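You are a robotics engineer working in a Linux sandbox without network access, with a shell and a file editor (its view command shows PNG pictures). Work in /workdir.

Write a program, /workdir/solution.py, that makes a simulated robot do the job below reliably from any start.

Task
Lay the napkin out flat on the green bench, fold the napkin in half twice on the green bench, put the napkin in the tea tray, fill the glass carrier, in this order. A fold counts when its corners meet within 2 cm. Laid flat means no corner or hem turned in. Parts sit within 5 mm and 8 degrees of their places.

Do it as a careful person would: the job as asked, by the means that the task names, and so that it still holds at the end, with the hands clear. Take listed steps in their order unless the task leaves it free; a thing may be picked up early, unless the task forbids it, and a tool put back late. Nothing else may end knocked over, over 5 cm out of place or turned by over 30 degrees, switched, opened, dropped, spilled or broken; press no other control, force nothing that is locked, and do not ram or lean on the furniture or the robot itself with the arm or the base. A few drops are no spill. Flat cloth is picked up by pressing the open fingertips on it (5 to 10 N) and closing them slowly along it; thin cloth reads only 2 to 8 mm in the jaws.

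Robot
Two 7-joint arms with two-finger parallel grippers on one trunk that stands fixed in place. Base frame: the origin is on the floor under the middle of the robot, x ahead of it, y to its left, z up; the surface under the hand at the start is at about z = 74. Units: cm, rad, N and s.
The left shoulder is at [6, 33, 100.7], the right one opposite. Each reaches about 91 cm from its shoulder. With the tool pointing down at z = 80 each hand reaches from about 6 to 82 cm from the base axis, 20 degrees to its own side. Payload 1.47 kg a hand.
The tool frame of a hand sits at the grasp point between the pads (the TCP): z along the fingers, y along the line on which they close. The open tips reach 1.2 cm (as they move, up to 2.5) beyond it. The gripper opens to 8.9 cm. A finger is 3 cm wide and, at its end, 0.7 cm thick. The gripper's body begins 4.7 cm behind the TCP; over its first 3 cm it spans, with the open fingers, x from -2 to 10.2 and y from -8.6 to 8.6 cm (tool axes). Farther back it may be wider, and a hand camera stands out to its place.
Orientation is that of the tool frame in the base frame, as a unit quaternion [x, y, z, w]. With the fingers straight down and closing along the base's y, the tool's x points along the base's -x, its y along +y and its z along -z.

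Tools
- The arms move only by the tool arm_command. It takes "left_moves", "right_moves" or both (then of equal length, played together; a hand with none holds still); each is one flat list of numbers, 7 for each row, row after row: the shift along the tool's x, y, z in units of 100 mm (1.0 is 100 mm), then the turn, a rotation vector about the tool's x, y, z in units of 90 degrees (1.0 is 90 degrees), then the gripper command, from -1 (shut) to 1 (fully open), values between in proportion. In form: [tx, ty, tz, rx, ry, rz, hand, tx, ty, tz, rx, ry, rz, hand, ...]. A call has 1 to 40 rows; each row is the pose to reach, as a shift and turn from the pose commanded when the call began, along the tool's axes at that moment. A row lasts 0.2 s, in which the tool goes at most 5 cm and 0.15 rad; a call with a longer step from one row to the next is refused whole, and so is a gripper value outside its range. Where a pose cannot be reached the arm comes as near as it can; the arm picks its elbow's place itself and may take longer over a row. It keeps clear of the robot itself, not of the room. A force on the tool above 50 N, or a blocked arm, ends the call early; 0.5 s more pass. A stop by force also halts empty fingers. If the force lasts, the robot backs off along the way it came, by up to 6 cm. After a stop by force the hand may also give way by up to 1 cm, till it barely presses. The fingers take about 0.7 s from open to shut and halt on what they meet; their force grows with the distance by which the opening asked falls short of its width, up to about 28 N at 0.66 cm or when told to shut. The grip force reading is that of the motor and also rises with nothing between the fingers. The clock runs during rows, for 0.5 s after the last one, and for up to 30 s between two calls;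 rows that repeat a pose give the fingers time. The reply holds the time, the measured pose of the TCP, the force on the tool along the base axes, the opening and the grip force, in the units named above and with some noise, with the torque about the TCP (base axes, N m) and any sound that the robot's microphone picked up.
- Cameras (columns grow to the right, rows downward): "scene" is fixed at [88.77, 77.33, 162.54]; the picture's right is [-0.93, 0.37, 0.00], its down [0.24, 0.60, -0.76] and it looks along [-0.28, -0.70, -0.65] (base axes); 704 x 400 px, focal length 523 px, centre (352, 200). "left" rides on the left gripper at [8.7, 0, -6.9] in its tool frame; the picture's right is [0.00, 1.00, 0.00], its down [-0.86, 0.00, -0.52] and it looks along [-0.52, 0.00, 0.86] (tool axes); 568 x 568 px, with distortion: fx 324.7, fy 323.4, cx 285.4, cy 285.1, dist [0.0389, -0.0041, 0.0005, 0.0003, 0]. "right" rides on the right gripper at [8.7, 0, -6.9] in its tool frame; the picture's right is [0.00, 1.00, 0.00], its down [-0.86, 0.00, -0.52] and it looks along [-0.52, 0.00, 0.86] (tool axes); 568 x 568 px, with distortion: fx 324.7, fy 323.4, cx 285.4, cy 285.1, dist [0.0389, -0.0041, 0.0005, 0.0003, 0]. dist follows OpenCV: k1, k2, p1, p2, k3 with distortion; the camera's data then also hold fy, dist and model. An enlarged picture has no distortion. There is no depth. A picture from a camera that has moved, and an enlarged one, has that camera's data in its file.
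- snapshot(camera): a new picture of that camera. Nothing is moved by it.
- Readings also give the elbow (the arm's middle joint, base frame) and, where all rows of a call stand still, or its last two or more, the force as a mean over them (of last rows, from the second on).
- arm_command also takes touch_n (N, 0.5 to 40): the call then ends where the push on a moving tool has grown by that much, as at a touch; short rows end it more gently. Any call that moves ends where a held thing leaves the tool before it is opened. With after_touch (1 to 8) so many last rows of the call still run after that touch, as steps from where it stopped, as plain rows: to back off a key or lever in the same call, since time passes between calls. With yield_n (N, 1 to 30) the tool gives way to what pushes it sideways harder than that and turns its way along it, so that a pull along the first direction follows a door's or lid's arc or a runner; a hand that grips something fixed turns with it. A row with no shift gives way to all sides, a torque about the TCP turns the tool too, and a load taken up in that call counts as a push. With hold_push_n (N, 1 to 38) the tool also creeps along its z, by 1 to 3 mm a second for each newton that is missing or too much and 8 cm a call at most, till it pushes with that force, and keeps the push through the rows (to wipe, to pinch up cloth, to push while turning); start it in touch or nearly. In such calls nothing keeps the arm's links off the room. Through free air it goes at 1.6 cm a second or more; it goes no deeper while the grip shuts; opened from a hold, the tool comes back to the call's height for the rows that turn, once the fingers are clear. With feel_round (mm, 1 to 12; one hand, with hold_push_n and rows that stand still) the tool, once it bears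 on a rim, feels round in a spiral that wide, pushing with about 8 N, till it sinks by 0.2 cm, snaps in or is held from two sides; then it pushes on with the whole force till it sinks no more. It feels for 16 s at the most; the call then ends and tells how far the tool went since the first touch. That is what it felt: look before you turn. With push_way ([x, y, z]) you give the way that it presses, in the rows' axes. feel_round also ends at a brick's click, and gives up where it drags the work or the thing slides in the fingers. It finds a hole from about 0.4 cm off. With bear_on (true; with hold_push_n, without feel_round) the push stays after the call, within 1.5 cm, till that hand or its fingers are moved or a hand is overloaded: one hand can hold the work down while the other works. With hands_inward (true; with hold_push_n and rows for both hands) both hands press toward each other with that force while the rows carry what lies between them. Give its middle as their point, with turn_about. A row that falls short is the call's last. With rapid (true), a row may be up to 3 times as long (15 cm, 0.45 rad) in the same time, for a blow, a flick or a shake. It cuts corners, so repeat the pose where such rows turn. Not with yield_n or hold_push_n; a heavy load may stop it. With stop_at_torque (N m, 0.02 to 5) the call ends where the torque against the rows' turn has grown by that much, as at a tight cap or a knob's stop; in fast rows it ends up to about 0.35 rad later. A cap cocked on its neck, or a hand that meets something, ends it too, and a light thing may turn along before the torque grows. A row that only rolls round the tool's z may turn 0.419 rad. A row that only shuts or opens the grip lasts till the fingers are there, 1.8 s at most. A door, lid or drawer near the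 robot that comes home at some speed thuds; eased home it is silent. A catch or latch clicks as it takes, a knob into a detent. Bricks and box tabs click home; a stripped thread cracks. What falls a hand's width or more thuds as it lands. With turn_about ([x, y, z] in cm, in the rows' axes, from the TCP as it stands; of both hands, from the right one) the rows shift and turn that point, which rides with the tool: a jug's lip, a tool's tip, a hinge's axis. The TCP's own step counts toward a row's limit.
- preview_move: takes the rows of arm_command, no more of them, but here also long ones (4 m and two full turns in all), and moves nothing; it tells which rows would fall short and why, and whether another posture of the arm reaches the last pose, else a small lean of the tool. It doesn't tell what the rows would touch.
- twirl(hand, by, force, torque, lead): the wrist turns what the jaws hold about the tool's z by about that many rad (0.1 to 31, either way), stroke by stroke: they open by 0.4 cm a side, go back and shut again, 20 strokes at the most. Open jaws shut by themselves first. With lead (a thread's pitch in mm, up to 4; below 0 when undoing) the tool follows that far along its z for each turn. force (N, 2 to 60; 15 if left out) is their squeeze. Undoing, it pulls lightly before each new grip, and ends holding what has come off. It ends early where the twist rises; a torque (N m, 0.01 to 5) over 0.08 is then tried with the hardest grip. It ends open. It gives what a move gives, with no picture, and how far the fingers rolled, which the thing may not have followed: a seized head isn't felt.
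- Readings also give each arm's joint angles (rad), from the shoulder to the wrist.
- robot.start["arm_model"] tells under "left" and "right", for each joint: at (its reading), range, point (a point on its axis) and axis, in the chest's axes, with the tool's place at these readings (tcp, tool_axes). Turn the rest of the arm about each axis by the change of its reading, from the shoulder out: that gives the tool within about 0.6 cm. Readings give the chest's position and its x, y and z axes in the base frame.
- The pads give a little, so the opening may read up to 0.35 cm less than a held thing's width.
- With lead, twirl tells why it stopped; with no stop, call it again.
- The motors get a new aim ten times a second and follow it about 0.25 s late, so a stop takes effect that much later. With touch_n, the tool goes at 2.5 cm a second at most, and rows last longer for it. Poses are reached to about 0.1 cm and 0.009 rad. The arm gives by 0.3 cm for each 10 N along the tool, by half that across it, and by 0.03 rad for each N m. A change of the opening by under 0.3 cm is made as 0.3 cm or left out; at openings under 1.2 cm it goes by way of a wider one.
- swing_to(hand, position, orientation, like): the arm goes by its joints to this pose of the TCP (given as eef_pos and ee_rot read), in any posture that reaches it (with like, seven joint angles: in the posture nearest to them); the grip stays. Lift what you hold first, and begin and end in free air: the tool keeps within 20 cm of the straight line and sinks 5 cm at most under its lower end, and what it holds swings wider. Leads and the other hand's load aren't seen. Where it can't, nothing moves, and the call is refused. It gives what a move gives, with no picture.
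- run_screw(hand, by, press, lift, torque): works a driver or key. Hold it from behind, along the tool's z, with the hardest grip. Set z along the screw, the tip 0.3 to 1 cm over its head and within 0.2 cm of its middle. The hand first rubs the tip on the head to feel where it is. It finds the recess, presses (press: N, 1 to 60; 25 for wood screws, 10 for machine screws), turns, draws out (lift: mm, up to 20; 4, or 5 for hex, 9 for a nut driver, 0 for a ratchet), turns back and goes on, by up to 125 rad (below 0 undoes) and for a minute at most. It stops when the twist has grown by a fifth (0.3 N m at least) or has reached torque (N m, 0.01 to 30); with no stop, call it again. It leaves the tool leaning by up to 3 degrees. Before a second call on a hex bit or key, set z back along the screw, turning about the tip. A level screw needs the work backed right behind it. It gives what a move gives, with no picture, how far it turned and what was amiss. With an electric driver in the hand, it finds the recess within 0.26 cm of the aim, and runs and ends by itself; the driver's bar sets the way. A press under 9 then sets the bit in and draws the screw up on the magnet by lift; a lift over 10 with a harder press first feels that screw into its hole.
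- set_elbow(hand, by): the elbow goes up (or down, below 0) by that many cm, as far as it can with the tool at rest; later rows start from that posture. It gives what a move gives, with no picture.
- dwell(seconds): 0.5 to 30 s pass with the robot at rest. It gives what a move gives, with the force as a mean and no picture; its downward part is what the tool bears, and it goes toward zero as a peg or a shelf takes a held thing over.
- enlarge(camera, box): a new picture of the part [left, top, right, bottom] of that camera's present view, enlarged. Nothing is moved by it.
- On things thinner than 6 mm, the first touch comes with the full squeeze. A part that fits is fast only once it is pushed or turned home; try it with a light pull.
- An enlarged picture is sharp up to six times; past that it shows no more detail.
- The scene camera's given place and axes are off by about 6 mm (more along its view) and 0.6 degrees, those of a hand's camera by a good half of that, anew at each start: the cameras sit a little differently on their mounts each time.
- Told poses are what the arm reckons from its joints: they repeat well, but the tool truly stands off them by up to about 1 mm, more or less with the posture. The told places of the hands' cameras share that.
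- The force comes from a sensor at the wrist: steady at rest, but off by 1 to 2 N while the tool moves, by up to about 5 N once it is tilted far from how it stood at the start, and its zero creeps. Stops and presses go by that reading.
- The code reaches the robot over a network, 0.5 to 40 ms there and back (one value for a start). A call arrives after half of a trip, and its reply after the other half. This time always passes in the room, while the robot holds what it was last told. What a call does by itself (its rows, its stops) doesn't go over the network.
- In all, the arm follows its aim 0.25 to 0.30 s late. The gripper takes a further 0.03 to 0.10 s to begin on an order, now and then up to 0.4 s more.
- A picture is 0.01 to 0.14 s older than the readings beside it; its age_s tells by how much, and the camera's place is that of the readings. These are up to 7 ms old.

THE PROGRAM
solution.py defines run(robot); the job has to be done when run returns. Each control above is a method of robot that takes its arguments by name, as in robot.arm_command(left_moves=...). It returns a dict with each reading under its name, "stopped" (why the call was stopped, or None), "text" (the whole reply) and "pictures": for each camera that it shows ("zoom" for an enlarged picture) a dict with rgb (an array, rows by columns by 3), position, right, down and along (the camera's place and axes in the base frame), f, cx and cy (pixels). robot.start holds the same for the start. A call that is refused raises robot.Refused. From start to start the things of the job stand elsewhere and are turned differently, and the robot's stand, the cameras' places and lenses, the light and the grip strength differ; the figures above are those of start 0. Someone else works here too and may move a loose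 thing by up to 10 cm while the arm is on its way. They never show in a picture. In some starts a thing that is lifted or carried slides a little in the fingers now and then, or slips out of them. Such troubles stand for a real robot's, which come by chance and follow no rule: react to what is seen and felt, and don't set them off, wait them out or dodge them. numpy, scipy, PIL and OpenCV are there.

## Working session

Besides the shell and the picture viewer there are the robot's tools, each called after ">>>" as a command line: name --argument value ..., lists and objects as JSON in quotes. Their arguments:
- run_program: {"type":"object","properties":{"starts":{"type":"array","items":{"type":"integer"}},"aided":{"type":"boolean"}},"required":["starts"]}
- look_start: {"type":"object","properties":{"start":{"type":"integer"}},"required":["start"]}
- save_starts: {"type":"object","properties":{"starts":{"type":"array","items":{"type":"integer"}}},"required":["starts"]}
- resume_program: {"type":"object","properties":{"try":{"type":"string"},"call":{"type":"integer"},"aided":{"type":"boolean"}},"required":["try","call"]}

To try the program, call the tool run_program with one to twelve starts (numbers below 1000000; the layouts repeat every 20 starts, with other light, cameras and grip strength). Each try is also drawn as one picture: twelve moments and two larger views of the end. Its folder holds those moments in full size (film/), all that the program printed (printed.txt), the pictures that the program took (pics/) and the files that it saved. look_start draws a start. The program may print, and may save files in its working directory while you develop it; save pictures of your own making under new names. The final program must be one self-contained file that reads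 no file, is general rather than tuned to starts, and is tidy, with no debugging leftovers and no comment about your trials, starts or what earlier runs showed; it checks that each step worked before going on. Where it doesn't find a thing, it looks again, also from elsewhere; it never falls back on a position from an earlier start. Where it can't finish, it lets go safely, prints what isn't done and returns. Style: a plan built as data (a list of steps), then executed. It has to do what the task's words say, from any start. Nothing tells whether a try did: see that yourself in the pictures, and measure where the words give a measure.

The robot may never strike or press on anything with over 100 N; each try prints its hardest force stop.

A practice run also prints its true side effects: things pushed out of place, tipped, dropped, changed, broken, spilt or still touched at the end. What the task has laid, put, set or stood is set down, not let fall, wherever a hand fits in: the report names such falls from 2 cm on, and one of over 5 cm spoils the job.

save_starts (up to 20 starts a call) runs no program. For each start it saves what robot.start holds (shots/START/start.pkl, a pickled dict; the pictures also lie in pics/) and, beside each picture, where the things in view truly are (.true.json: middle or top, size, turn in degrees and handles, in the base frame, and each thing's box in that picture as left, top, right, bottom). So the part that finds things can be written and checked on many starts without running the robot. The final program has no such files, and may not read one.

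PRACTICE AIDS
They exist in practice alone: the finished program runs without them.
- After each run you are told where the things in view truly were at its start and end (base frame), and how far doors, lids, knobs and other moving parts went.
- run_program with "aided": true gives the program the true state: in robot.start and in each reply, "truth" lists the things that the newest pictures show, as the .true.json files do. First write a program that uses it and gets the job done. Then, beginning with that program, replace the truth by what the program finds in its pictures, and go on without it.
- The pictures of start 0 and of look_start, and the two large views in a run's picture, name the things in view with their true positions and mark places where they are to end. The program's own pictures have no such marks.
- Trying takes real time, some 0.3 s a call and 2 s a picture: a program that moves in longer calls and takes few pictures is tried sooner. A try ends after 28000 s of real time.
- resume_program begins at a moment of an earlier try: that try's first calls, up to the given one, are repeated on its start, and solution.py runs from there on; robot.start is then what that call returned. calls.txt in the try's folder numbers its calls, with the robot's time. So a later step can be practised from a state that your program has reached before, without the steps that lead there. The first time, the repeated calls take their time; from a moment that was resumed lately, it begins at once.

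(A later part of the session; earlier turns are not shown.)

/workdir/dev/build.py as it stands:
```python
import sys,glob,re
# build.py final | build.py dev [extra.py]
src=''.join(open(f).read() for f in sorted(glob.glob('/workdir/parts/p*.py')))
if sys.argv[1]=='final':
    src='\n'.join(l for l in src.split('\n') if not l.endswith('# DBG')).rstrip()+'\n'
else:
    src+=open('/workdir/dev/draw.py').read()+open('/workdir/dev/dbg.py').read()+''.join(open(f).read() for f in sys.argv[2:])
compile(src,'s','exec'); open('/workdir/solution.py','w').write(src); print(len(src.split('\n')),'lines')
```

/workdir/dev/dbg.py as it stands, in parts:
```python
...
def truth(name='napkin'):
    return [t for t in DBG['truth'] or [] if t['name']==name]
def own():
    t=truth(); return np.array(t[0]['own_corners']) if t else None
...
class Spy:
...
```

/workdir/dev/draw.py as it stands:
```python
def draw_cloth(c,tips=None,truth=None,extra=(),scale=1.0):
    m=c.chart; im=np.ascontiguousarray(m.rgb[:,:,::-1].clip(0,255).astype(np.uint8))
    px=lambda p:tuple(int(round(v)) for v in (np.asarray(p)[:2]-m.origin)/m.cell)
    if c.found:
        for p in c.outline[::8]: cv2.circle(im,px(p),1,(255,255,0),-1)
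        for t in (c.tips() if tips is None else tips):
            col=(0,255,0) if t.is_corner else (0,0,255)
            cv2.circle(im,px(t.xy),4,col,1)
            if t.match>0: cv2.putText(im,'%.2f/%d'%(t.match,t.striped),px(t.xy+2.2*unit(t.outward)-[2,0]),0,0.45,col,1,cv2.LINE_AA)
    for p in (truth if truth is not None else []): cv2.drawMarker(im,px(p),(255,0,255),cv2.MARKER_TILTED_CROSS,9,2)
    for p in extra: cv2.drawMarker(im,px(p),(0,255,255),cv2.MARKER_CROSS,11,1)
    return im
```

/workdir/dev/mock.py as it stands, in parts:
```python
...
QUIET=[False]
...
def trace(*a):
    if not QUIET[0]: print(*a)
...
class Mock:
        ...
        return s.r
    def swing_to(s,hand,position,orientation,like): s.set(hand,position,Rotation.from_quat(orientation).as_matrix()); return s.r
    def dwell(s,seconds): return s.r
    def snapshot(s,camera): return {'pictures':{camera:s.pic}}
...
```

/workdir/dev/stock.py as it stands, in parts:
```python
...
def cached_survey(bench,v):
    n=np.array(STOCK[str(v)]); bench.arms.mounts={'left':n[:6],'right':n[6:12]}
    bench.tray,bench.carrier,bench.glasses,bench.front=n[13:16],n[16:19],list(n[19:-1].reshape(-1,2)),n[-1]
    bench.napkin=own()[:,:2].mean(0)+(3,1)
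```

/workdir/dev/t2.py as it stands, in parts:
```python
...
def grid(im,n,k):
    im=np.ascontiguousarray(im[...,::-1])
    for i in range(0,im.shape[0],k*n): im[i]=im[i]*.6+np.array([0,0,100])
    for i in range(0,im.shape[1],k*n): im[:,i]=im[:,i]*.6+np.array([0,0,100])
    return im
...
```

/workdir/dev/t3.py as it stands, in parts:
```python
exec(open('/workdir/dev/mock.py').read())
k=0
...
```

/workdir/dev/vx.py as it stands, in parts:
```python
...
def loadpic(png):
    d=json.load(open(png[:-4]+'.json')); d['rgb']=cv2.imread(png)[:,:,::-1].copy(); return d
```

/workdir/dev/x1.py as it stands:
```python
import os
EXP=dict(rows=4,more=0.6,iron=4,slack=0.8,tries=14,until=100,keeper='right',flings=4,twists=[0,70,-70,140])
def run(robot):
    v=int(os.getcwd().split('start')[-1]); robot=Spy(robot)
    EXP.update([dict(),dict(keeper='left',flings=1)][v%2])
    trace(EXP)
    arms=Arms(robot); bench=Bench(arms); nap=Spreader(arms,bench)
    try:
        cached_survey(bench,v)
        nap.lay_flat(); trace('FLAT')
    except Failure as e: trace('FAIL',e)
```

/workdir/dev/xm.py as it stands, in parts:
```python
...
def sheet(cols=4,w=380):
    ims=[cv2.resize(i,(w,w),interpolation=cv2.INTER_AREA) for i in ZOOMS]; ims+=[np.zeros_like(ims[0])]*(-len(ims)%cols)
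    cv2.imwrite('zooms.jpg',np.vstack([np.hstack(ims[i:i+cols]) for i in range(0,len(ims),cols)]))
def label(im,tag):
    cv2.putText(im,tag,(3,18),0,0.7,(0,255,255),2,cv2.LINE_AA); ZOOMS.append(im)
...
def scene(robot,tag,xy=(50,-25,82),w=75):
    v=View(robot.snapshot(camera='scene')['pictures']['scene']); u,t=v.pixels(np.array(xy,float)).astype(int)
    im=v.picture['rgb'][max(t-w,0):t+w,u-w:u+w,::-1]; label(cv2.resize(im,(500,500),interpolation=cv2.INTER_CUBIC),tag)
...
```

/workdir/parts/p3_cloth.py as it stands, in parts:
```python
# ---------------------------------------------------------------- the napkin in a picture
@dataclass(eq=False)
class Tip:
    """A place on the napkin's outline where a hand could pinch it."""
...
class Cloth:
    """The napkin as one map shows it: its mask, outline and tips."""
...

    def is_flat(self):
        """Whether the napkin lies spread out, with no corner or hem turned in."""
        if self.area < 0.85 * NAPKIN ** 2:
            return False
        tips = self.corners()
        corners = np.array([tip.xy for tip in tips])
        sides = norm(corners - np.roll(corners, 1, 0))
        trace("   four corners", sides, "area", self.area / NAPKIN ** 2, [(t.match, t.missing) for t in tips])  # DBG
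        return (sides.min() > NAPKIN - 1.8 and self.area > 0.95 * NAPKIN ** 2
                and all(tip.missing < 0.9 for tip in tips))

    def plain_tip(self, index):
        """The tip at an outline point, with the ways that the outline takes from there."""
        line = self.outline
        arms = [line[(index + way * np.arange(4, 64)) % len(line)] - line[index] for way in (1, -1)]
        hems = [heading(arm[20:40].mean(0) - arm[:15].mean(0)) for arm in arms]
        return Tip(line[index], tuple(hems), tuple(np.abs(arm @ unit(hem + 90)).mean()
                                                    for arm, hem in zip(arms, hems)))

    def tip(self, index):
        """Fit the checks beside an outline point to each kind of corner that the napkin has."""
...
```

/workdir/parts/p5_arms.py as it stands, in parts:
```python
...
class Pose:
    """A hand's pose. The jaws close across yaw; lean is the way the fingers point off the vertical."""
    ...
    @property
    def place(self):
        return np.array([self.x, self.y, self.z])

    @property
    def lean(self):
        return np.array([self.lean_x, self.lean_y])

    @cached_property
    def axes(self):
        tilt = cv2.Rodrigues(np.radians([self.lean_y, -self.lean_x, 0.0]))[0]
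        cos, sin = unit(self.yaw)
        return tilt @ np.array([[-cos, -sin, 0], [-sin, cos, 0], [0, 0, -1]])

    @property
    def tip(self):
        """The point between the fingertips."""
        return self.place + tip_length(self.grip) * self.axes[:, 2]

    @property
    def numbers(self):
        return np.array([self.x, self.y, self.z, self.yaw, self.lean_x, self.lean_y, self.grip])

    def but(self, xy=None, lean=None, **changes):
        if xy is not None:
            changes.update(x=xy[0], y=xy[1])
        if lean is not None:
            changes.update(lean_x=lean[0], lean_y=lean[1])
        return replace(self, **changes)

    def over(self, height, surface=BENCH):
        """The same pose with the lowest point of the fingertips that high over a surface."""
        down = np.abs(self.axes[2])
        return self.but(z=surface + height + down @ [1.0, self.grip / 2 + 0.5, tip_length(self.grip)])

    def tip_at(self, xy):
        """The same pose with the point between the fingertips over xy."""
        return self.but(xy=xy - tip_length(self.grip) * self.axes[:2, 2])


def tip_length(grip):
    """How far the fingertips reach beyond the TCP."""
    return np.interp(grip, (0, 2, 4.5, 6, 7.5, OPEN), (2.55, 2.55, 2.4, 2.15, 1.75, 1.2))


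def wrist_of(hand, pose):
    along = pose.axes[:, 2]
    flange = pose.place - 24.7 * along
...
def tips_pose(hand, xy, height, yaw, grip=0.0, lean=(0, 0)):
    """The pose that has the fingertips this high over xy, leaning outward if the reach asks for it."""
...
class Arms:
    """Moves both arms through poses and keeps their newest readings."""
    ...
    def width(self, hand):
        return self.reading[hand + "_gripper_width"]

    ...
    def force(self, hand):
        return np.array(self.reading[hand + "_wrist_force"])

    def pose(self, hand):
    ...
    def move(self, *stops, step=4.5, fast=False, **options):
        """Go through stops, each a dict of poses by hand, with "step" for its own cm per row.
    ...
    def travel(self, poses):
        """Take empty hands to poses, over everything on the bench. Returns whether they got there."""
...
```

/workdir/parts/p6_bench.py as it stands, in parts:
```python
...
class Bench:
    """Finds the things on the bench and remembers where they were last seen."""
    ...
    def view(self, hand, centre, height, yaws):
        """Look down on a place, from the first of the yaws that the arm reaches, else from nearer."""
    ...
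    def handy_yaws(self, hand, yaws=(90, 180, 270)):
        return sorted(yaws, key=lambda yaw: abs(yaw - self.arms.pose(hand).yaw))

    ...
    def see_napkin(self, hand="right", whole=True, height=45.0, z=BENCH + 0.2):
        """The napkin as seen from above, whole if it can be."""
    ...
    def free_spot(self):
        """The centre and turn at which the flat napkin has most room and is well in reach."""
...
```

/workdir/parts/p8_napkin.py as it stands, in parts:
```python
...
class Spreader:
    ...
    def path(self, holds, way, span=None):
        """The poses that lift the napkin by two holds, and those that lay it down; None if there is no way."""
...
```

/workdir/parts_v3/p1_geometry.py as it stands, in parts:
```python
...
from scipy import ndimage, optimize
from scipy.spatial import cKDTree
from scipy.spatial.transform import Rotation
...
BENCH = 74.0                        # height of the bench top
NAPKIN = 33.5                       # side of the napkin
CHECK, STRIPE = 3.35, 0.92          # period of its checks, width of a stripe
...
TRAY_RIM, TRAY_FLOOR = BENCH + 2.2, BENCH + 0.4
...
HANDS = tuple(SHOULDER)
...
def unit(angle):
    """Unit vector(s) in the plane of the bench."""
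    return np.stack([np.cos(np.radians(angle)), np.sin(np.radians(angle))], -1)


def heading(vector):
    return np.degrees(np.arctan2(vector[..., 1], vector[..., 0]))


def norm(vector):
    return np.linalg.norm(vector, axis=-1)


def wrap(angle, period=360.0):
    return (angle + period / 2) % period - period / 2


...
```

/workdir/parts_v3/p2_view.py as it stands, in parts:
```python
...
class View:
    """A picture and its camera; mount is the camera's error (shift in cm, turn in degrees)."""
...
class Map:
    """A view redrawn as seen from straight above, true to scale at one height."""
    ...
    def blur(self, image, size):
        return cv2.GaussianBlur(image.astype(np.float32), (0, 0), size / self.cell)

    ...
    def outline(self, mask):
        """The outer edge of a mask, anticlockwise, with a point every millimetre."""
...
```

View /workdir/viz/a.jpg

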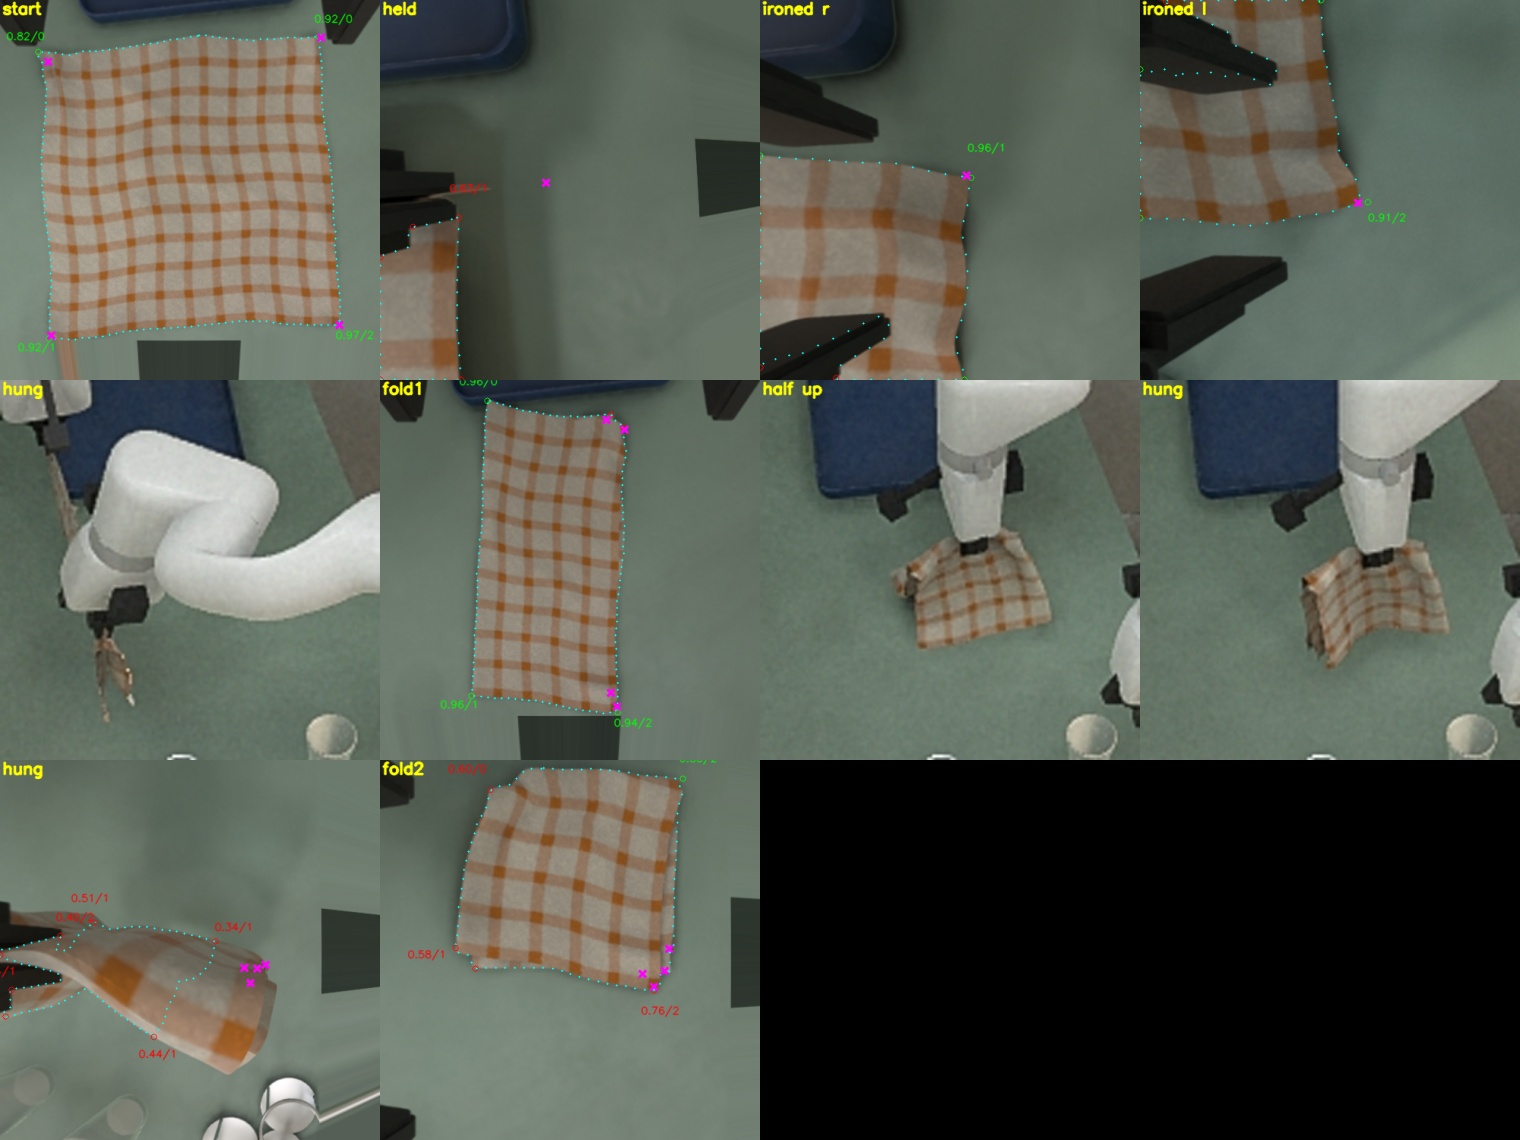

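```bash
cd /workdir && cp -r parts parts_v4 && python3 - <<'E'
import re
p='parts/p1_geometry.py'; s=open(p).read()
s=s.replace("from scipy.spatial import cKDTree","from scipy.interpolate import RBFInterpolator\nfrom scipy.spatial import cKDTree")
open(p,'w').write(s)
p='parts/p3_cloth.py'; s=open(p).read()
a=s.index("    def is_flat(self):"); b=s.index("    def plain_tip")
s=s[:a]+'''    @cached_property
    def weave(self):
        """For a spread-out napkin, the function that tells where each of its points lies, else None.

        Points are given in cm from the near left corner, away from the robot and to the right.
        """
        if self.area < 0.85 * NAPKIN ** 2:
            return None
        red = self.chart.blur(self.chart.red, 0.3)
        peaks = self.mask & (red == ndimage.maximum_filter(red, round(2.2 / self.chart.cell))) & (red > 0.3)
        dots = cKDTree(self.chart.grid[peaks])
        rough = RBFInterpolator(NAPKIN * np.array([[0, 0], [0, 1], [1, 1], [1, 0]]),
                                [tip.xy for tip in self.corners()])
        fits = []
        for first in itertools.product((STRIPE / 2, CHECK - STRIPE / 2), repeat=2):
            crossings, place = first + CHECK * np.mgrid[:10, :10].reshape(2, -1).T, rough
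            for slack, smoothing in ((1.2, 3000), (1.2, 300), (1.0, 30), (0.8, 3)):
                gap, index = dots.query(place(crossings))
                near = gap < slack
                if near.sum() < 25:
                    break
                place = RBFInterpolator(crossings[near], dots.data[index[near]], smoothing=smoothing)
            fits.append((near.sum(), place))
        count, place = max(fits, key=lambda fit: fit[0])
        self.count = count  # DBG
        return place if count >= 96 else None

    def is_flat(self):
        """Whether the napkin lies spread out, with every corner and hem where its weave puts it."""
        if self.weave is None:
            return False
        corners = NAPKIN * np.array([[0, 0], [0, 1], [1, 1], [1, 0]])
        hems = self.weave(np.linspace(corners, np.roll(corners, 1, 0), 30).reshape(-1, 2))
        stray = cKDTree(self.outline).query(hems)[0]
        self.stray = stray.reshape(30, 4)  # DBG
        trace("   weave", self.count, "area", self.area / NAPKIN ** 2, "corners", self.stray[0], "hems", self.stray[3:-3].max(0))  # DBG
        return stray.max() < 0.9 and self.area > 0.95 * NAPKIN ** 2

'''+s[b:]
open(p,'w').write(s)
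E
python3 dev/build.py dev dev/stock.py dev/x1.py
cat > dev/t4.py <<'E'
exec(open('/workdir/dev/mock.py').read())
ims=[]
QUIET[0]=True
for f in sorted(glob.glob('/workdir/runs/0[12]*_start*/pics/*right.png')):
    run=f.split('/')[3]
    if run<'013': continue
    p=loadpic(f)
    if p['position'][2]<108: continue
    v=View(p); c=Cloth(Map(v,v.place[:2],40,BENCH+.2,cell=.25))
    if not c.found or c.area<0.86*NAPKIN**2: continue
    c=Cloth(Map(v,c.centre,22,BENCH+.2)); 
    if c.area<0.86*NAPKIN**2: continue
    t=_time.time(); flat=c.is_flat(); t=_time.time()-t
    print(len(ims),run,f[-13:],'%.2f'%(c.area/NAPKIN**2),c.count,flat,(c.stray[0],c.stray[3:-3].max(0)) if c.weave else '','%.2f'%t)
    im=draw_cloth(c,tips=[])
    if c.weave:
        for k in (0,16.75,33.5):
            for q in (np.c_[np.full(30,k),np.linspace(0,33.5,30)],np.c_[np.linspace(0,33.5,30),np.full(30,k)]):
                cv2.polylines(im,[np.int32((c.weave(q)-c.chart.origin)/c.chart.cell)],False,(255,0,0),1,cv2.LINE_AA)
    cv2.putText(im,'%d %s'%(len(ims),flat),(3,20),0,0.7,(0,255,255),2); ims.append(cv2.resize(im,(330,330),interpolation=cv2.INTER_AREA))
ims+=[ims[0]*0]*(-len(ims)%6)
cv2.imwrite('/workdir/viz/a.jpg',np.vstack([np.hstack(ims[i:i+6]) for i in range(0,len(ims),6)]))
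E
python3 dev/t4.py
```

```text
1318 lines
0 013_start0 056_right.png 0.95 97 False (array([1.6 , 0.9 , 2.49, 0.06]), array([1.75, 0.23, 1.19, 0.32])) 0.02
1 013_start0 070_right.png 0.95 97 False (array([1.43, 1.51, 1.78, 0.04]), array([0.97, 0.73, 0.56, 0.43])) 0.02
2 013_start0 083_right.png 0.99 86 False  0.02
3 013_start0 099_right.png 0.99 100 False (array([1.56, 1.61, 1.78, 0.06]), array([0.28, 1.47, 0.44, 0.35])) 0.02
4 013_start3 090_right.png 0.99 93 False  0.01
5 013_start3 109_right.png 0.98 89 False  0.01
6 013_start4 073_right.png 0.98 100 False (array([0.6 , 1.08, 0.12, 0.1 ]), array([0.32, 0.59, 0.37, 0.29])) 0.01
7 013_start4 087_right.png 0.97 100 False (array([0.64, 1.14, 0.37, 0.08]), array([0.25, 0.65, 0.24, 0.3 ])) 0.01
8 013_start4 104_right.png 0.98 100 False (array([0.54, 1.35, 0.29, 0.03]), array([0.27, 1.18, 0.64, 0.32])) 0.02
9 013_start8 055_right.png 0.87 70 False  0.01
10 013_start8 104_right.png 0.86 81 False  0.01
11 013_start9 098_right.png 0.98 99 False (array([1.78, 2.06, 0.19, 0.1 ]), array([0.43, 0.46, 1.3 , 0.37])) 0.01
12 014_start4 105_right.png 0.98 100 False (array([0.55, 1.36, 0.28, 0.03]), array([0.27, 1.18, 0.66, 0.26])) 0.02
13 014_start4 106_right.png 0.98 100 False (array([0.44, 1.4 , 0.29, 0.05]), array([0.27, 1.23, 0.65, 0.27])) 0.02
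14 017_start0 099_right.png 0.95 95 False  0.02
15 017_start0 101_right.png 0.94 94 False  0.02
16 017_start0 103_right.png 0.94 84 False  0.02
17 017_start0 106_right.png 0.94 95 False  0.02
18 017_start0 109_right.png 0.92 81 False  0.02
19 017_start0 113_right.png 0.92 85 False  0.01
20 017_start10 100_right.png 0.96 100 False (array([0.31, 1.59, 1.13, 0.13]), array([0.29, 0.37, 1.33, 0.42])) 0.01
21 017_start10 117_right.png 1.01 100 False (array([0.37, 0.5 , 0.6 , 0.07]), array([0.24, 0.19, 0.78, 0.29])) 0.01
22 017_start14 090_right.png 0.92 91 False  0.01
23 017_start8 076_right.png 0.87 91 False  0.01
24 017_start8 092_right.png 0.98 99 False (array([0.11, 0.07, 0.79, 2.07]), array([0.4 , 0.39, 0.53, 1.35])) 0.02
25 017_start8 108_right.png 0.94 89 False  0.02
26 018_start4 106_right.png 0.98 100 False (array([0.56, 1.35, 0.32, 0.03]), array([0.27, 1.18, 0.68, 0.26])) 0.02
27 018_start4 107_right.png 0.98 100 False (array([0.43, 1.35, 0.23, 0.01]), array([0.27, 1.22, 0.6 , 0.27])) 0.02
28 018_start4 109_right.png 0.98 100 False (array([0.58, 1.28, 0.32, 0.06]), array([0.22, 1.21, 0.67, 0.24])) 0.02
29 019_start0 095_right.png 0.96 85 False  0.01
30 019_start3 092_right.png 0.92 79 False  0.02
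31 019_start3 094_right.png 0.93 79 False  0.02
32 019_start6 096_right.png 0.86 84 False  0.02
33 019_start9 092_right.png 0.98 92 False  0.01
34 020_start0 053_right.png 0.97 83 False  0.01
35 020_start0 072_right.png 0.87 71 False  0.02
36 020_start0 074_right.png 0.88 74 False  0.02
37 020_start0 092_right.png 0.87 74 False  0.02
38 020_start0 095_right.png 0.88 73 False  0.02
39 020_start10 100_right.png 0.89 97 False (array([0.04, 0.15, 0.23, 0.54]), array([0.81, 0.3 , 0.55, 2.14])) 0.01
40 020_start11 050_right.png 0.91 86 False  0.01
41 020_start5 052_right.png 0.90 91 False  0.01
42 020_start5 070_right.png 0.89 90 False  0.01
43 020_start9 090_right.png 0.95 90 False  0.01
44 021_start0 034_right.png 1.02 100 False (array([0.12, 0.02, 0.25, 1.02]), array([0.37, 0.36, 0.34, 0.29])) 0.01
45 021_start10 089_right.png 1.00 100 True (array([0.25, 0.5 , 0.21, 0.07]), array([0.22, 0.27, 0.37, 0.35])) 0.01
46 021_start5 060_right.png 0.88 93 False  0.01
47 021_start5 080_right.png 0.88 90 False  0.01
48 021_start6 040_right.png 1.01 72 False  0.01
49 021_start6 060_right.png 0.99 100 True (array([0.41, 0.11, 0.69, 0.6 ]), array([0.42, 0.28, 0.36, 0.4 ])) 0.01
50 021_start9 096_right.png 0.97 100 False (array([0.35, 0.58, 0.04, 0.15]), array([0.42, 1.91, 0.25, 0.28])) 0.01
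```

View /workdir/viz/a.jpg

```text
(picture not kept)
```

```bash
cd /workdir && python3 - <<'E'
p='parts/p3_cloth.py'; s=open(p).read()
a=s.index("        rough = RBFInterpolator"); b=s.index("    def is_flat")
s=s[:a]+'''        turn = wrap(cv2.minAreaRect(self.outline.astype(np.float32))[2], 90)
        steps = CHECK * np.mgrid[-6:7, -6:7].reshape(2, -1).T
        places = dots.data[dots.query(self.centre)[1]] + steps @ unit(turn - np.array([0, 90]))
        for ring in (1, 2, 3, 4, 5, 6, 6, 6):       # follow the crossings of the stripes outward
            gap, index = dots.query(places)
            near = (gap < 1.1) & (np.abs(steps).max(1) < (ring + 0.5) * CHECK)
            if near.sum() < 7:
                return None
            fit = RBFInterpolator(steps[near], dots.data[index[near]], smoothing=5)
            places = fit(steps)
        self.count = near.sum()  # DBG
        if near.sum() < 95 or not np.allclose(np.ptp(steps[near], axis=0), 9 * CHECK):
            return None
        first = steps[near].min(0)      # along each axis one hem carries a stripe, and the other doesn't
        corner = min((first - margins for margins in itertools.product((STRIPE / 2, CHECK - STRIPE / 2), repeat=2)),
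                     key=lambda corner: norm(fit(corner + NAPKIN * CORNERS).mean(0) - self.centre))
        return lambda points: fit(corner + np.asarray(points))

'''+s[b:]
s=s.replace("""        corners = NAPKIN * np.array([[0, 0], [0, 1], [1, 1], [1, 0]])
        hems = self.weave(np.linspace(corners, np.roll(corners, 1, 0), 30).reshape(-1, 2))""","""        hems = self.weave(NAPKIN * np.linspace(CORNERS, np.roll(CORNERS, 1, 0), 30).reshape(-1, 2))""")
s=s.replace("@dataclass(eq=False)\nclass Tip","CORNERS = np.array([[0, 0], [0, 1], [1, 1], [1, 0]])\n\n\n@dataclass(eq=False)\nclass Tip")
open(p,'w').write(s)
E
python3 dev/build.py dev dev/stock.py dev/x1.py
sed -i "s/c.count,flat/getattr(c,'count',0),flat/" dev/t4.py; python3 dev/t4.py | grep -v "False  " | sed 's/array//g'
```

```text
1322 lines
0 013_start0 056_right.png 0.95 97 False (([1.63, 0.89, 2.48, 0.06]), ([1.77, 0.22, 1.19, 0.32])) 0.01
1 013_start0 070_right.png 0.95 98 False (([1.42, 1.51, 1.79, 0.04]), ([1.17, 0.74, 0.55, 0.43])) 0.01
2 013_start0 083_right.png 0.99 100 False (([0.94, 1.17, 1.79, 0.06]), ([0.28, 0.4 , 0.38, 0.32])) 0.01
3 013_start0 099_right.png 0.99 100 False (([1.54, 1.59, 1.79, 0.04]), ([0.28, 1.47, 0.44, 0.34])) 0.01
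4 013_start3 090_right.png 0.99 99 False (([1.03, 1.85, 1.99, 0.02]), ([0.87, 0.24, 0.38, 0.27])) 0.01
5 013_start3 109_right.png 0.98 97 False (([0.79, 1.62, 1.3 , 1.51]), ([0.73, 0.32, 0.35, 0.55])) 0.01
6 013_start4 073_right.png 0.98 100 False (([0.62, 1.06, 0.11, 0.1 ]), ([0.33, 0.58, 0.38, 0.3 ])) 0.01
7 013_start4 087_right.png 0.97 100 False (([0.65, 1.12, 0.4 , 0.1 ]), ([0.26, 0.65, 0.25, 0.3 ])) 0.01
8 013_start4 104_right.png 0.98 100 False (([0.54, 1.33, 0.3 , 0.05]), ([0.28, 1.19, 0.64, 0.32])) 0.01
11 013_start9 098_right.png 0.98 99 False (([1.78, 2.04, 0.18, 0.07]), ([0.42, 0.46, 1.28, 0.39])) 0.01
12 014_start4 105_right.png 0.98 100 False (([0.55, 1.34, 0.29, 0.05]), ([0.28, 1.19, 0.66, 0.26])) 0.01
13 014_start4 106_right.png 0.98 100 False (([0.44, 1.36, 0.3 , 0.04]), ([0.27, 1.24, 0.65, 0.27])) 0.01
14 017_start0 099_right.png 0.95 95 False (([1.11, 0.09, 0.09, 0.96]), ([2.28, 1.16, 0.22, 0.54])) 0.01
15 017_start0 101_right.png 0.94 95 False (([0.93, 0.15, 0.07, 0.95]), ([1.52, 0.96, 0.31, 0.65])) 0.01
16 017_start0 103_right.png 0.94 95 False (([0.96, 0.15, 0.13, 1.01]), ([1.62, 1.  , 0.37, 0.55])) 0.01
17 017_start0 106_right.png 0.94 97 False (([0.19, 0.1 , 0.13, 0.8 ]), ([1.6 , 1.33, 0.36, 0.57])) 0.01
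20 017_start10 100_right.png 0.96 100 False (([0.28, 1.6 , 1.11, 0.14]), ([0.29, 0.37, 1.32, 0.42])) 0.01
21 017_start10 117_right.png 1.01 100 False (([0.36, 0.5 , 0.61, 0.08]), ([0.24, 0.19, 0.77, 0.3 ])) 0.01
22 017_start14 090_right.png 0.92 99 False (([0.72, 0.08, 0.65, 2.56]), ([0.38, 0.31, 0.3 , 2.18])) 0.01
24 017_start8 092_right.png 0.98 99 False (([0.08, 0.11, 0.8 , 2.09]), ([0.38, 0.38, 0.53, 1.37])) 0.01
26 018_start4 106_right.png 0.98 100 False (([0.56, 1.33, 0.32, 0.05]), ([0.27, 1.19, 0.68, 0.26])) 0.01
27 018_start4 107_right.png 0.98 100 False (([0.43, 1.33, 0.23, 0.03]), ([0.27, 1.23, 0.6 , 0.27])) 0.01
28 018_start4 109_right.png 0.98 100 False (([0.58, 1.25, 0.33, 0.07]), ([0.22, 1.22, 0.67, 0.25])) 0.01
29 019_start0 095_right.png 0.96 96 False (([4.44, 0.08, 0.15, 0.76]), ([1.44, 3.35, 0.41, 0.21])) 0.01
33 019_start9 092_right.png 0.98 96 False (([0.2 , 3.23, 0.19, 0.64]), ([0.22, 2.68, 0.34, 0.35])) 0.01
34 020_start0 053_right.png 0.97 98 False (([0.09, 0.12, 0.57, 4.84]), ([2.05, 0.36, 0.63, 3.16])) 0.01
39 020_start10 100_right.png 0.89 98 False (([0.05, 0.14, 0.26, 0.55]), ([0.41, 0.3 , 0.55, 2.13])) 0.01
41 020_start5 052_right.png 0.90 96 False (([0.14, 4.5 , 0.7 , 0.1 ]), ([0.33, 2.72, 2.1 , 0.23])) 0.01
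43 020_start9 090_right.png 0.95 98 False (([4.03, 0.05, 0.35, 0.8 ]), ([2.65, 0.75, 0.29, 0.24])) 0.01
44 021_start0 034_right.png 1.02 100 False (([0.12, 0.02, 0.27, 1.  ]), ([0.38, 0.36, 0.35, 0.3 ])) 0.01
45 021_start10 089_right.png 1.00 100 True (([0.24, 0.5 , 0.21, 0.06]), ([0.22, 0.28, 0.38, 0.35])) 0.01
48 021_start6 040_right.png 1.01 99 False (([0.09, 0.08, 0.75, 0.18]), ([0.29, 3.05, 1.42, 0.17])) 0.01
49 021_start6 060_right.png 0.99 100 True (([0.42, 0.09, 0.74, 0.58]), ([0.43, 0.28, 0.37, 0.41])) 0.01
50 021_start9 096_right.png 0.97 100 False (([0.36, 0.57, 0.04, 0.16]), ([0.44, 1.91, 0.25, 0.28])) 0.01
```

```bash
cd /workdir && cat > dev/x5.py <<'E'
def gaps(tag):
    C=own(); D=norm(C[:,None]-C)
    trace(tag,'call',DBG['call'],C,truth()[0]['lies_open'],truth()[0]['top_z'],'pairs',np.sort(D[np.triu_indices(4,1)])[[0,1,5]])
def look(bench,xy,tag,half=14,height=30):
    v=bench.view('right',np.array(xy[:2]),height,bench.handy_yaws('right'))
    c=Cloth(Map(v,np.array(xy[:2]),half,BENCH+0.4,cell=half/250)); label(draw_cloth(c,tips=[],truth=own()),tag); gaps(tag); return c
def frame(c,way):
    turn=way+wrap(cv2.minAreaRect(c.outline.astype(np.float32))[2]-way,90); ax=unit(turn+np.array([0,90]))
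    p=c.outline@ax.T; lo,hi=np.percentile(p,10,axis=0),np.percentile(p,90,axis=0)
    trace('   frame',(lo+hi)/2@ax,turn,hi-lo); return (lo+hi)/2@ax,turn,hi-lo
def drape(arms,offsets,yaws,end,way,path,lean,floor=BENCH,step=2.0):
    def poses(rest,height,l): return {h:tips_pose(h,end-rest*unit(way)+o,height+floor-BENCH,yaws[h],0.0,-l*unit(way)) for h,o in offsets.items()}
    arms.move(poses(path[0][0],path[0][1]+2,0),step=3.5); gaps('  hung')
    n=len(path); arms.move(*[poses(r,h,lean*(k==n-1)) for k,(r,h) in enumerate(path)],step=step); gaps('  down')
def release(arms,hands,way,floor=BENCH,grip=2.5,fwd=2.0,up=2.0):
    now={h:arms.pose(h).but(grip=grip).over(0.35,floor).tip_at(arms.pose(h).tip[:2]) for h in hands}
    away={h:p.but(xy=p.xy+fwd*unit(way),z=p.z+up) for h,p in now.items()}
    arms.move({**now,'rows':3},{**away,'step':1.0},{h:p.but(z=p.z+5) for h,p in away.items()})
def grab(arms,spots,opening,push=7):
    poses={h:Pose(0,0,0,yaw,*(lean*unit(yaw)),opening).over(0).tip_at(np.array(xy[:2])) for h,(xy,yaw,lean) in spots.items()}
    arms.travel({h:p.over(5) for h,p in poses.items()})
    z=0.05 if push<8 else 0.5
    arms.move({h:p.over(z+1.2) for h,p in poses.items()},{**{h:p.over(z) for h,p in poses.items()},'step':.5})
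    d={h:arms.pose(h) for h in poses}
    arms.move({**d,'rows':3},{**{h:p.but(grip=0.0) for h,p in d.items()},'rows':4},hold_push_n=push)
    trace('pinch',opening,push,[arms.width(h) for h in d],[arms.pose(h).z for h in d])
def run(robot):
    v=int(os.getcwd().split('start')[-1]); robot=Spy(robot); arms=Arms(robot); bench=Bench(arms); robot.snapshot(camera='right'); cached_survey(bench,v)
    bench.napkin=own()[:,:2].mean(0); centre,turn=bench.free_spot(); trace('spot',centre,turn)
    c=bench.see_napkin(); gaps('flat'); label(draw_cloth(c,truth=own()),'flat'); c.is_flat()
    P=c.weave([[16.75,2.5],[16.75,31.0]]); a=heading(c.weave([[19.75,2.5],[19.75,31.0]])-c.weave([[13.75,2.5],[13.75,31.0]]))
    grab(arms,{'left':(P[0],a[0]+90,0),'right':(P[1],a[1]+270,0)},5.4)
    span=norm(P[0]-P[1])-0.3; line={'left':span/2*unit(turn+90),'right':-span/2*unit(turn+90)}; yaws={'left':90+turn,'right':270+turn}
    arms.move({h:arms.pose(h).but(z=arms.pose(h).z+13) for h in HANDS},step=3.5); trace('F',[arms.force(h) for h in HANDS])
    end=centre-12*unit(turn)
    drape(arms,line,yaws,end,turn+180,[(28,15.5),(14,12.5),(0,0.5)],8); release(arms,HANDS,turn+180)
    c=look(bench,end+8.4*unit(turn),'fold1',20,40); mid,t,size=frame(c,turn)
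    grab(arms,{'right':(mid,t+180,0)},7.0,9)
    arms.move({'right':arms.pose('right').but(z=arms.pose('right').z+15)},step=3.5)
    way,lean,end,run={0:(0,35,np.array([56,centre[1]]),26),6:(0,0,np.array([56,centre[1]]),26),10:(-90,30,centre-(0,9),24)}[v]
    yaw=way+90 if way==0 else 180; side=way-90 if way==0 else 0
    drape(arms,{'right':np.zeros(2)},{'right':yaw},end,way,[(run,15.0),(13,12.0),(0,0.7)],lean); scene(robot,'down',(*end,78),50)
    release(arms,['right'],way,grip=3.0,fwd=3.0,up=1.5); scene(robot,'let go',(*end,78),50)
    c=look(bench,end-8*unit(way),'fold2'); mid,t,size=frame(c,way); side=t+wrap(side-way)
    tray=bench.tray; wt=-90+wrap(tray[2]+90,90)
    if v==0:   # by the ridge, hung
        grab(arms,{'right':(mid+(size[0]/2-1.5)*unit(t),t+90,0)},6.0,9); scene(robot,'gripped',(*mid,78),50)
        arms.move({'right':arms.pose('right').but(z=arms.pose('right').z+15)},step=3.5); scene(robot,'hung',(*mid,82),50)
        wt=wrap(tray[2],90); end=tray[:2]+7.5*unit(wt)
        drape(arms,{'right':np.zeros(2)},{'right':wt+90},end,wt,[(26,15.0),(13,12.5),(0,0.7)],25,TRAY_FLOOR); release(arms,['right'],wt,TRAY_FLOOR,3.0,1.0,2.5)
    if v==6:   # by the open corner
        xy=mid-(size[0]/2-2.6)*unit(t)+(size[1]/2-4.0)*unit(side); yaw=side+270
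        grab(arms,{'right':(xy,yaw,0)},6.0,9); scene(robot,'gripped',(*mid,78),50)
        out=heading(xy-mid); wt=out+wrap(tray[2]-t,90); end=tray[:2]+norm(xy-mid)*unit(wt)
        arms.move({'right':arms.pose('right').but(z=arms.pose('right').z+19)},step=3.5); scene(robot,'hung',(*mid,82),50)
        drape(arms,{'right':np.zeros(2)},{'right':yaw+wt-out},end,wt,[(24,19.0),(15,16),(0,2.0),(0,0.7)],0,TRAY_FLOOR)
        d=arms.pose('right'); arms.move({'right':d,'rows':2},{'right':d.but(grip=6.6),'rows':4},hold_push_n=4); arms.move({'right':arms.pose('right').over(6)},step=2)
    if v==10:  # by the ridge, dragged low
        grab(arms,{'right':(mid+(size[0]/2-1.5)*unit(t),t+270,0)},6.0,9); scene(robot,'gripped',(*mid,78),50)
        p=arms.pose('right'); end=tray[:2]+7.5*unit(wt)
        arms.move({'right':p.over(5.5).but(xy=p.xy+2*unit(t))},{'right':tips_pose('right',end-16*unit(wt),5.5,wt+270)},step=2); scene(robot,'rim',(*(end-16*unit(wt)),78),50); gaps('rim')
        arms.move({'right':tips_pose('right',end-4*unit(wt),5,wt+270)},{'right':tips_pose('right',end,1.1,wt+270,0.0,-25*unit(wt))},step=2); release(arms,['right'],wt,TRAY_FLOOR,3.0,1.0,2.5)
    scene(robot,'in tray',(*tray[:2],78),50); look(bench,tray,'tray')
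    sheet(5,300)
E
python3 dev/build.py dev dev/stock.py dev/xm.py dev/x5.py; tail -3 runs/021_start0/calls.txt runs/021_start6/calls.txt runs/021_start10/calls.txt | cut -c1-150
```

```text
1414 lines
tail: option used in invalid context -- 3
```

```bash
cd /workdir && for s in 0 6 10; do tail -n 2 runs/021_start$s/calls.txt | cut -c1-150; done
```

```text
26 46.4 s arm_command
27 46.4 s snapshot
46 78.4 s arm_command
47 78.4 s snapshot
69 121.9 s arm_command
70 121.9 s snapshot
```

>>> resume_program --try "021_start0" --call 26 --aided true

```text
start 0: the program ran to its end; ended at 127 s after 38 calls; force stops 0; side effects: none; picture: runs/022_start0/film.png
truly, at the start (base frame, cm): napkin middle [52.0, -20.0, 76.1], its own corners [[53.4, -18.5, 74.1], [42.5, -25.2, 74.6], [46.4, -17.5, 75.2], [53.2, -22.6, 78.9]], 17% lying open; green bench top [69.8, -19.8, 74.0], turned -90.0 degrees; tea tray top [52.7, -52.9, 74.4], turned -117.0 degrees; glass carrier middle [59.7, 10.3, 80.7], turned -94.0 degrees; chai glass middle [37.0, 4.2, 78.0], turned -87.0 degrees; chai glass middle [38.1, 15.0, 78.0], turned -108.0 degrees; chai glass middle [46.2, 1.4, 78.0], turned -57.0 degrees; chai glass middle [46.2, 10.1, 78.0], turned -86.0 degrees; tea tray middle [52.7, -52.9, 75.1], turned -117.0 degrees
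truly, at the end (base frame, cm): napkin middle [54.4, -54.5, 74.9], its own corners [[43.5, -59.4, 74.5], [45.0, -59.2, 74.6], [43.2, -57.0, 74.5], [43.5, -56.7, 74.6]], 28% lying open; green bench top [69.8, -19.8, 74.0], turned -90.0 degrees; tea tray top [52.7, -52.9, 74.4], turned -117.0 degrees; glass carrier middle [59.7, 10.3, 80.7], turned -94.0 degrees; chai glass middle [37.0, 4.2, 78.0], turned -87.0 degrees; chai glass middle [38.1, 15.0, 78.0], turned -108.0 degrees; chai glass middle [46.2, 1.4, 78.0], turned -57.0 degrees; chai glass middle [46.2, 10.1, 78.0], turned -86.0 degrees; tea tray middle [52.7, -52.9, 75.1], turned -117.0 degrees
```

>>> resume_program --try "021_start6" --call 46 --aided true

```text
start 6: the program ran to its end; ended at 158 s after 40 calls; force stops 0; side effects: none; picture: runs/023_start6/film.png
truly, at the start (base frame, cm): napkin middle [52.0, -30.0, 76.1], its own corners [[53.4, -28.5, 74.1], [42.5, -35.2, 74.6], [46.4, -27.5, 75.2], [53.2, -32.6, 78.9]], 17% lying open; green bench top [69.8, -29.8, 74.0], turned -90.0 degrees; tea tray top [49.8, -63.3, 74.4], turned -68.0 degrees; glass carrier middle [60.7, -3.4, 80.7], turned -80.0 degrees; chai glass middle [38.9, -6.8, 78.0], turned -82.0 degrees; chai glass middle [37.1, 1.6, 78.0], turned -79.0 degrees; chai glass middle [47.6, -5.1, 78.0], turned -92.0 degrees; chai glass middle [47.8, 4.2, 78.0], turned -98.0 degrees; tea tray middle [49.8, -63.3, 75.1], turned -68.0 degrees
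truly, at the end (base frame, cm): napkin middle [51.3, -58.5, 75.3], its own corners [[45.9, -74.8, 74.6], [46.4, -74.4, 74.6], [45.4, -48.6, 74.1], [49.4, -47.6, 74.1]], 35% lying open; green bench top [69.8, -29.8, 74.0], turned -90.0 degrees; tea tray top [49.8, -63.3, 74.4], turned -68.0 degrees; glass carrier middle [60.7, -3.4, 80.7], turned -80.0 degrees; chai glass middle [38.9, -6.8, 78.0], turned -82.0 degrees; chai glass middle [37.1, 1.6, 78.0], turned -79.0 degrees; chai glass middle [47.6, -5.1, 78.0], turned -92.0 degrees; chai glass middle [47.8, 4.2, 78.0], turned -98.0 degrees; tea tray middle [49.8, -63.3, 75.1], turned -68.0 degrees
```

>>> resume_program --try "021_start10" --call 69 --aided true

```text
start 10: the program ran to its end; ended at 190 s after 37 calls; force stops 0; side effects: none; picture: runs/024_start10/film.png
truly, at the start (base frame, cm): napkin middle [47.0, -15.0, 76.1], its own corners [[48.4, -13.5, 74.1], [37.5, -20.2, 74.6], [41.4, -12.5, 75.2], [48.2, -17.6, 78.9]], 17% lying open; green bench top [64.8, -14.8, 74.0], turned -90.0 degrees; tea tray top [50.5, -46.9, 74.4], turned -77.0 degrees; glass carrier middle [57.4, 11.7, 80.7], turned -63.0 degrees; chai glass middle [32.4, 8.5, 78.0], turned -103.0 degrees; chai glass middle [32.0, 17.7, 78.0], turned -55.0 degrees; chai glass middle [41.9, 7.4, 78.0], turned -113.0 degrees; chai glass middle [43.4, 19.7, 78.0], turned -91.0 degrees; tea tray middle [50.5, -46.9, 75.1], turned -77.0 degrees
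truly, at the end (base frame, cm): napkin middle [50.8, -48.8, 74.8], its own corners [[57.7, -39.4, 74.7], [56.6, -40.2, 74.4], [56.3, -38.6, 74.5], [57.9, -38.9, 74.6]], 27% lying open; green bench top [64.8, -14.8, 74.0], turned -90.0 degrees; tea tray top [50.5, -46.9, 74.4], turned -77.0 degrees; glass carrier middle [57.4, 11.7, 80.7], turned -63.0 degrees; chai glass middle [32.4, 8.6, 78.0], turned -103.0 degrees; chai glass middle [32.0, 17.7, 78.0], turned -55.0 degrees; chai glass middle [41.9, 7.4, 78.0], turned -113.0 degrees; chai glass middle [43.4, 19.7, 78.0], turned -91.0 degrees; tea tray middle [50.5, -46.9, 75.1], turned -77.0 degrees
```

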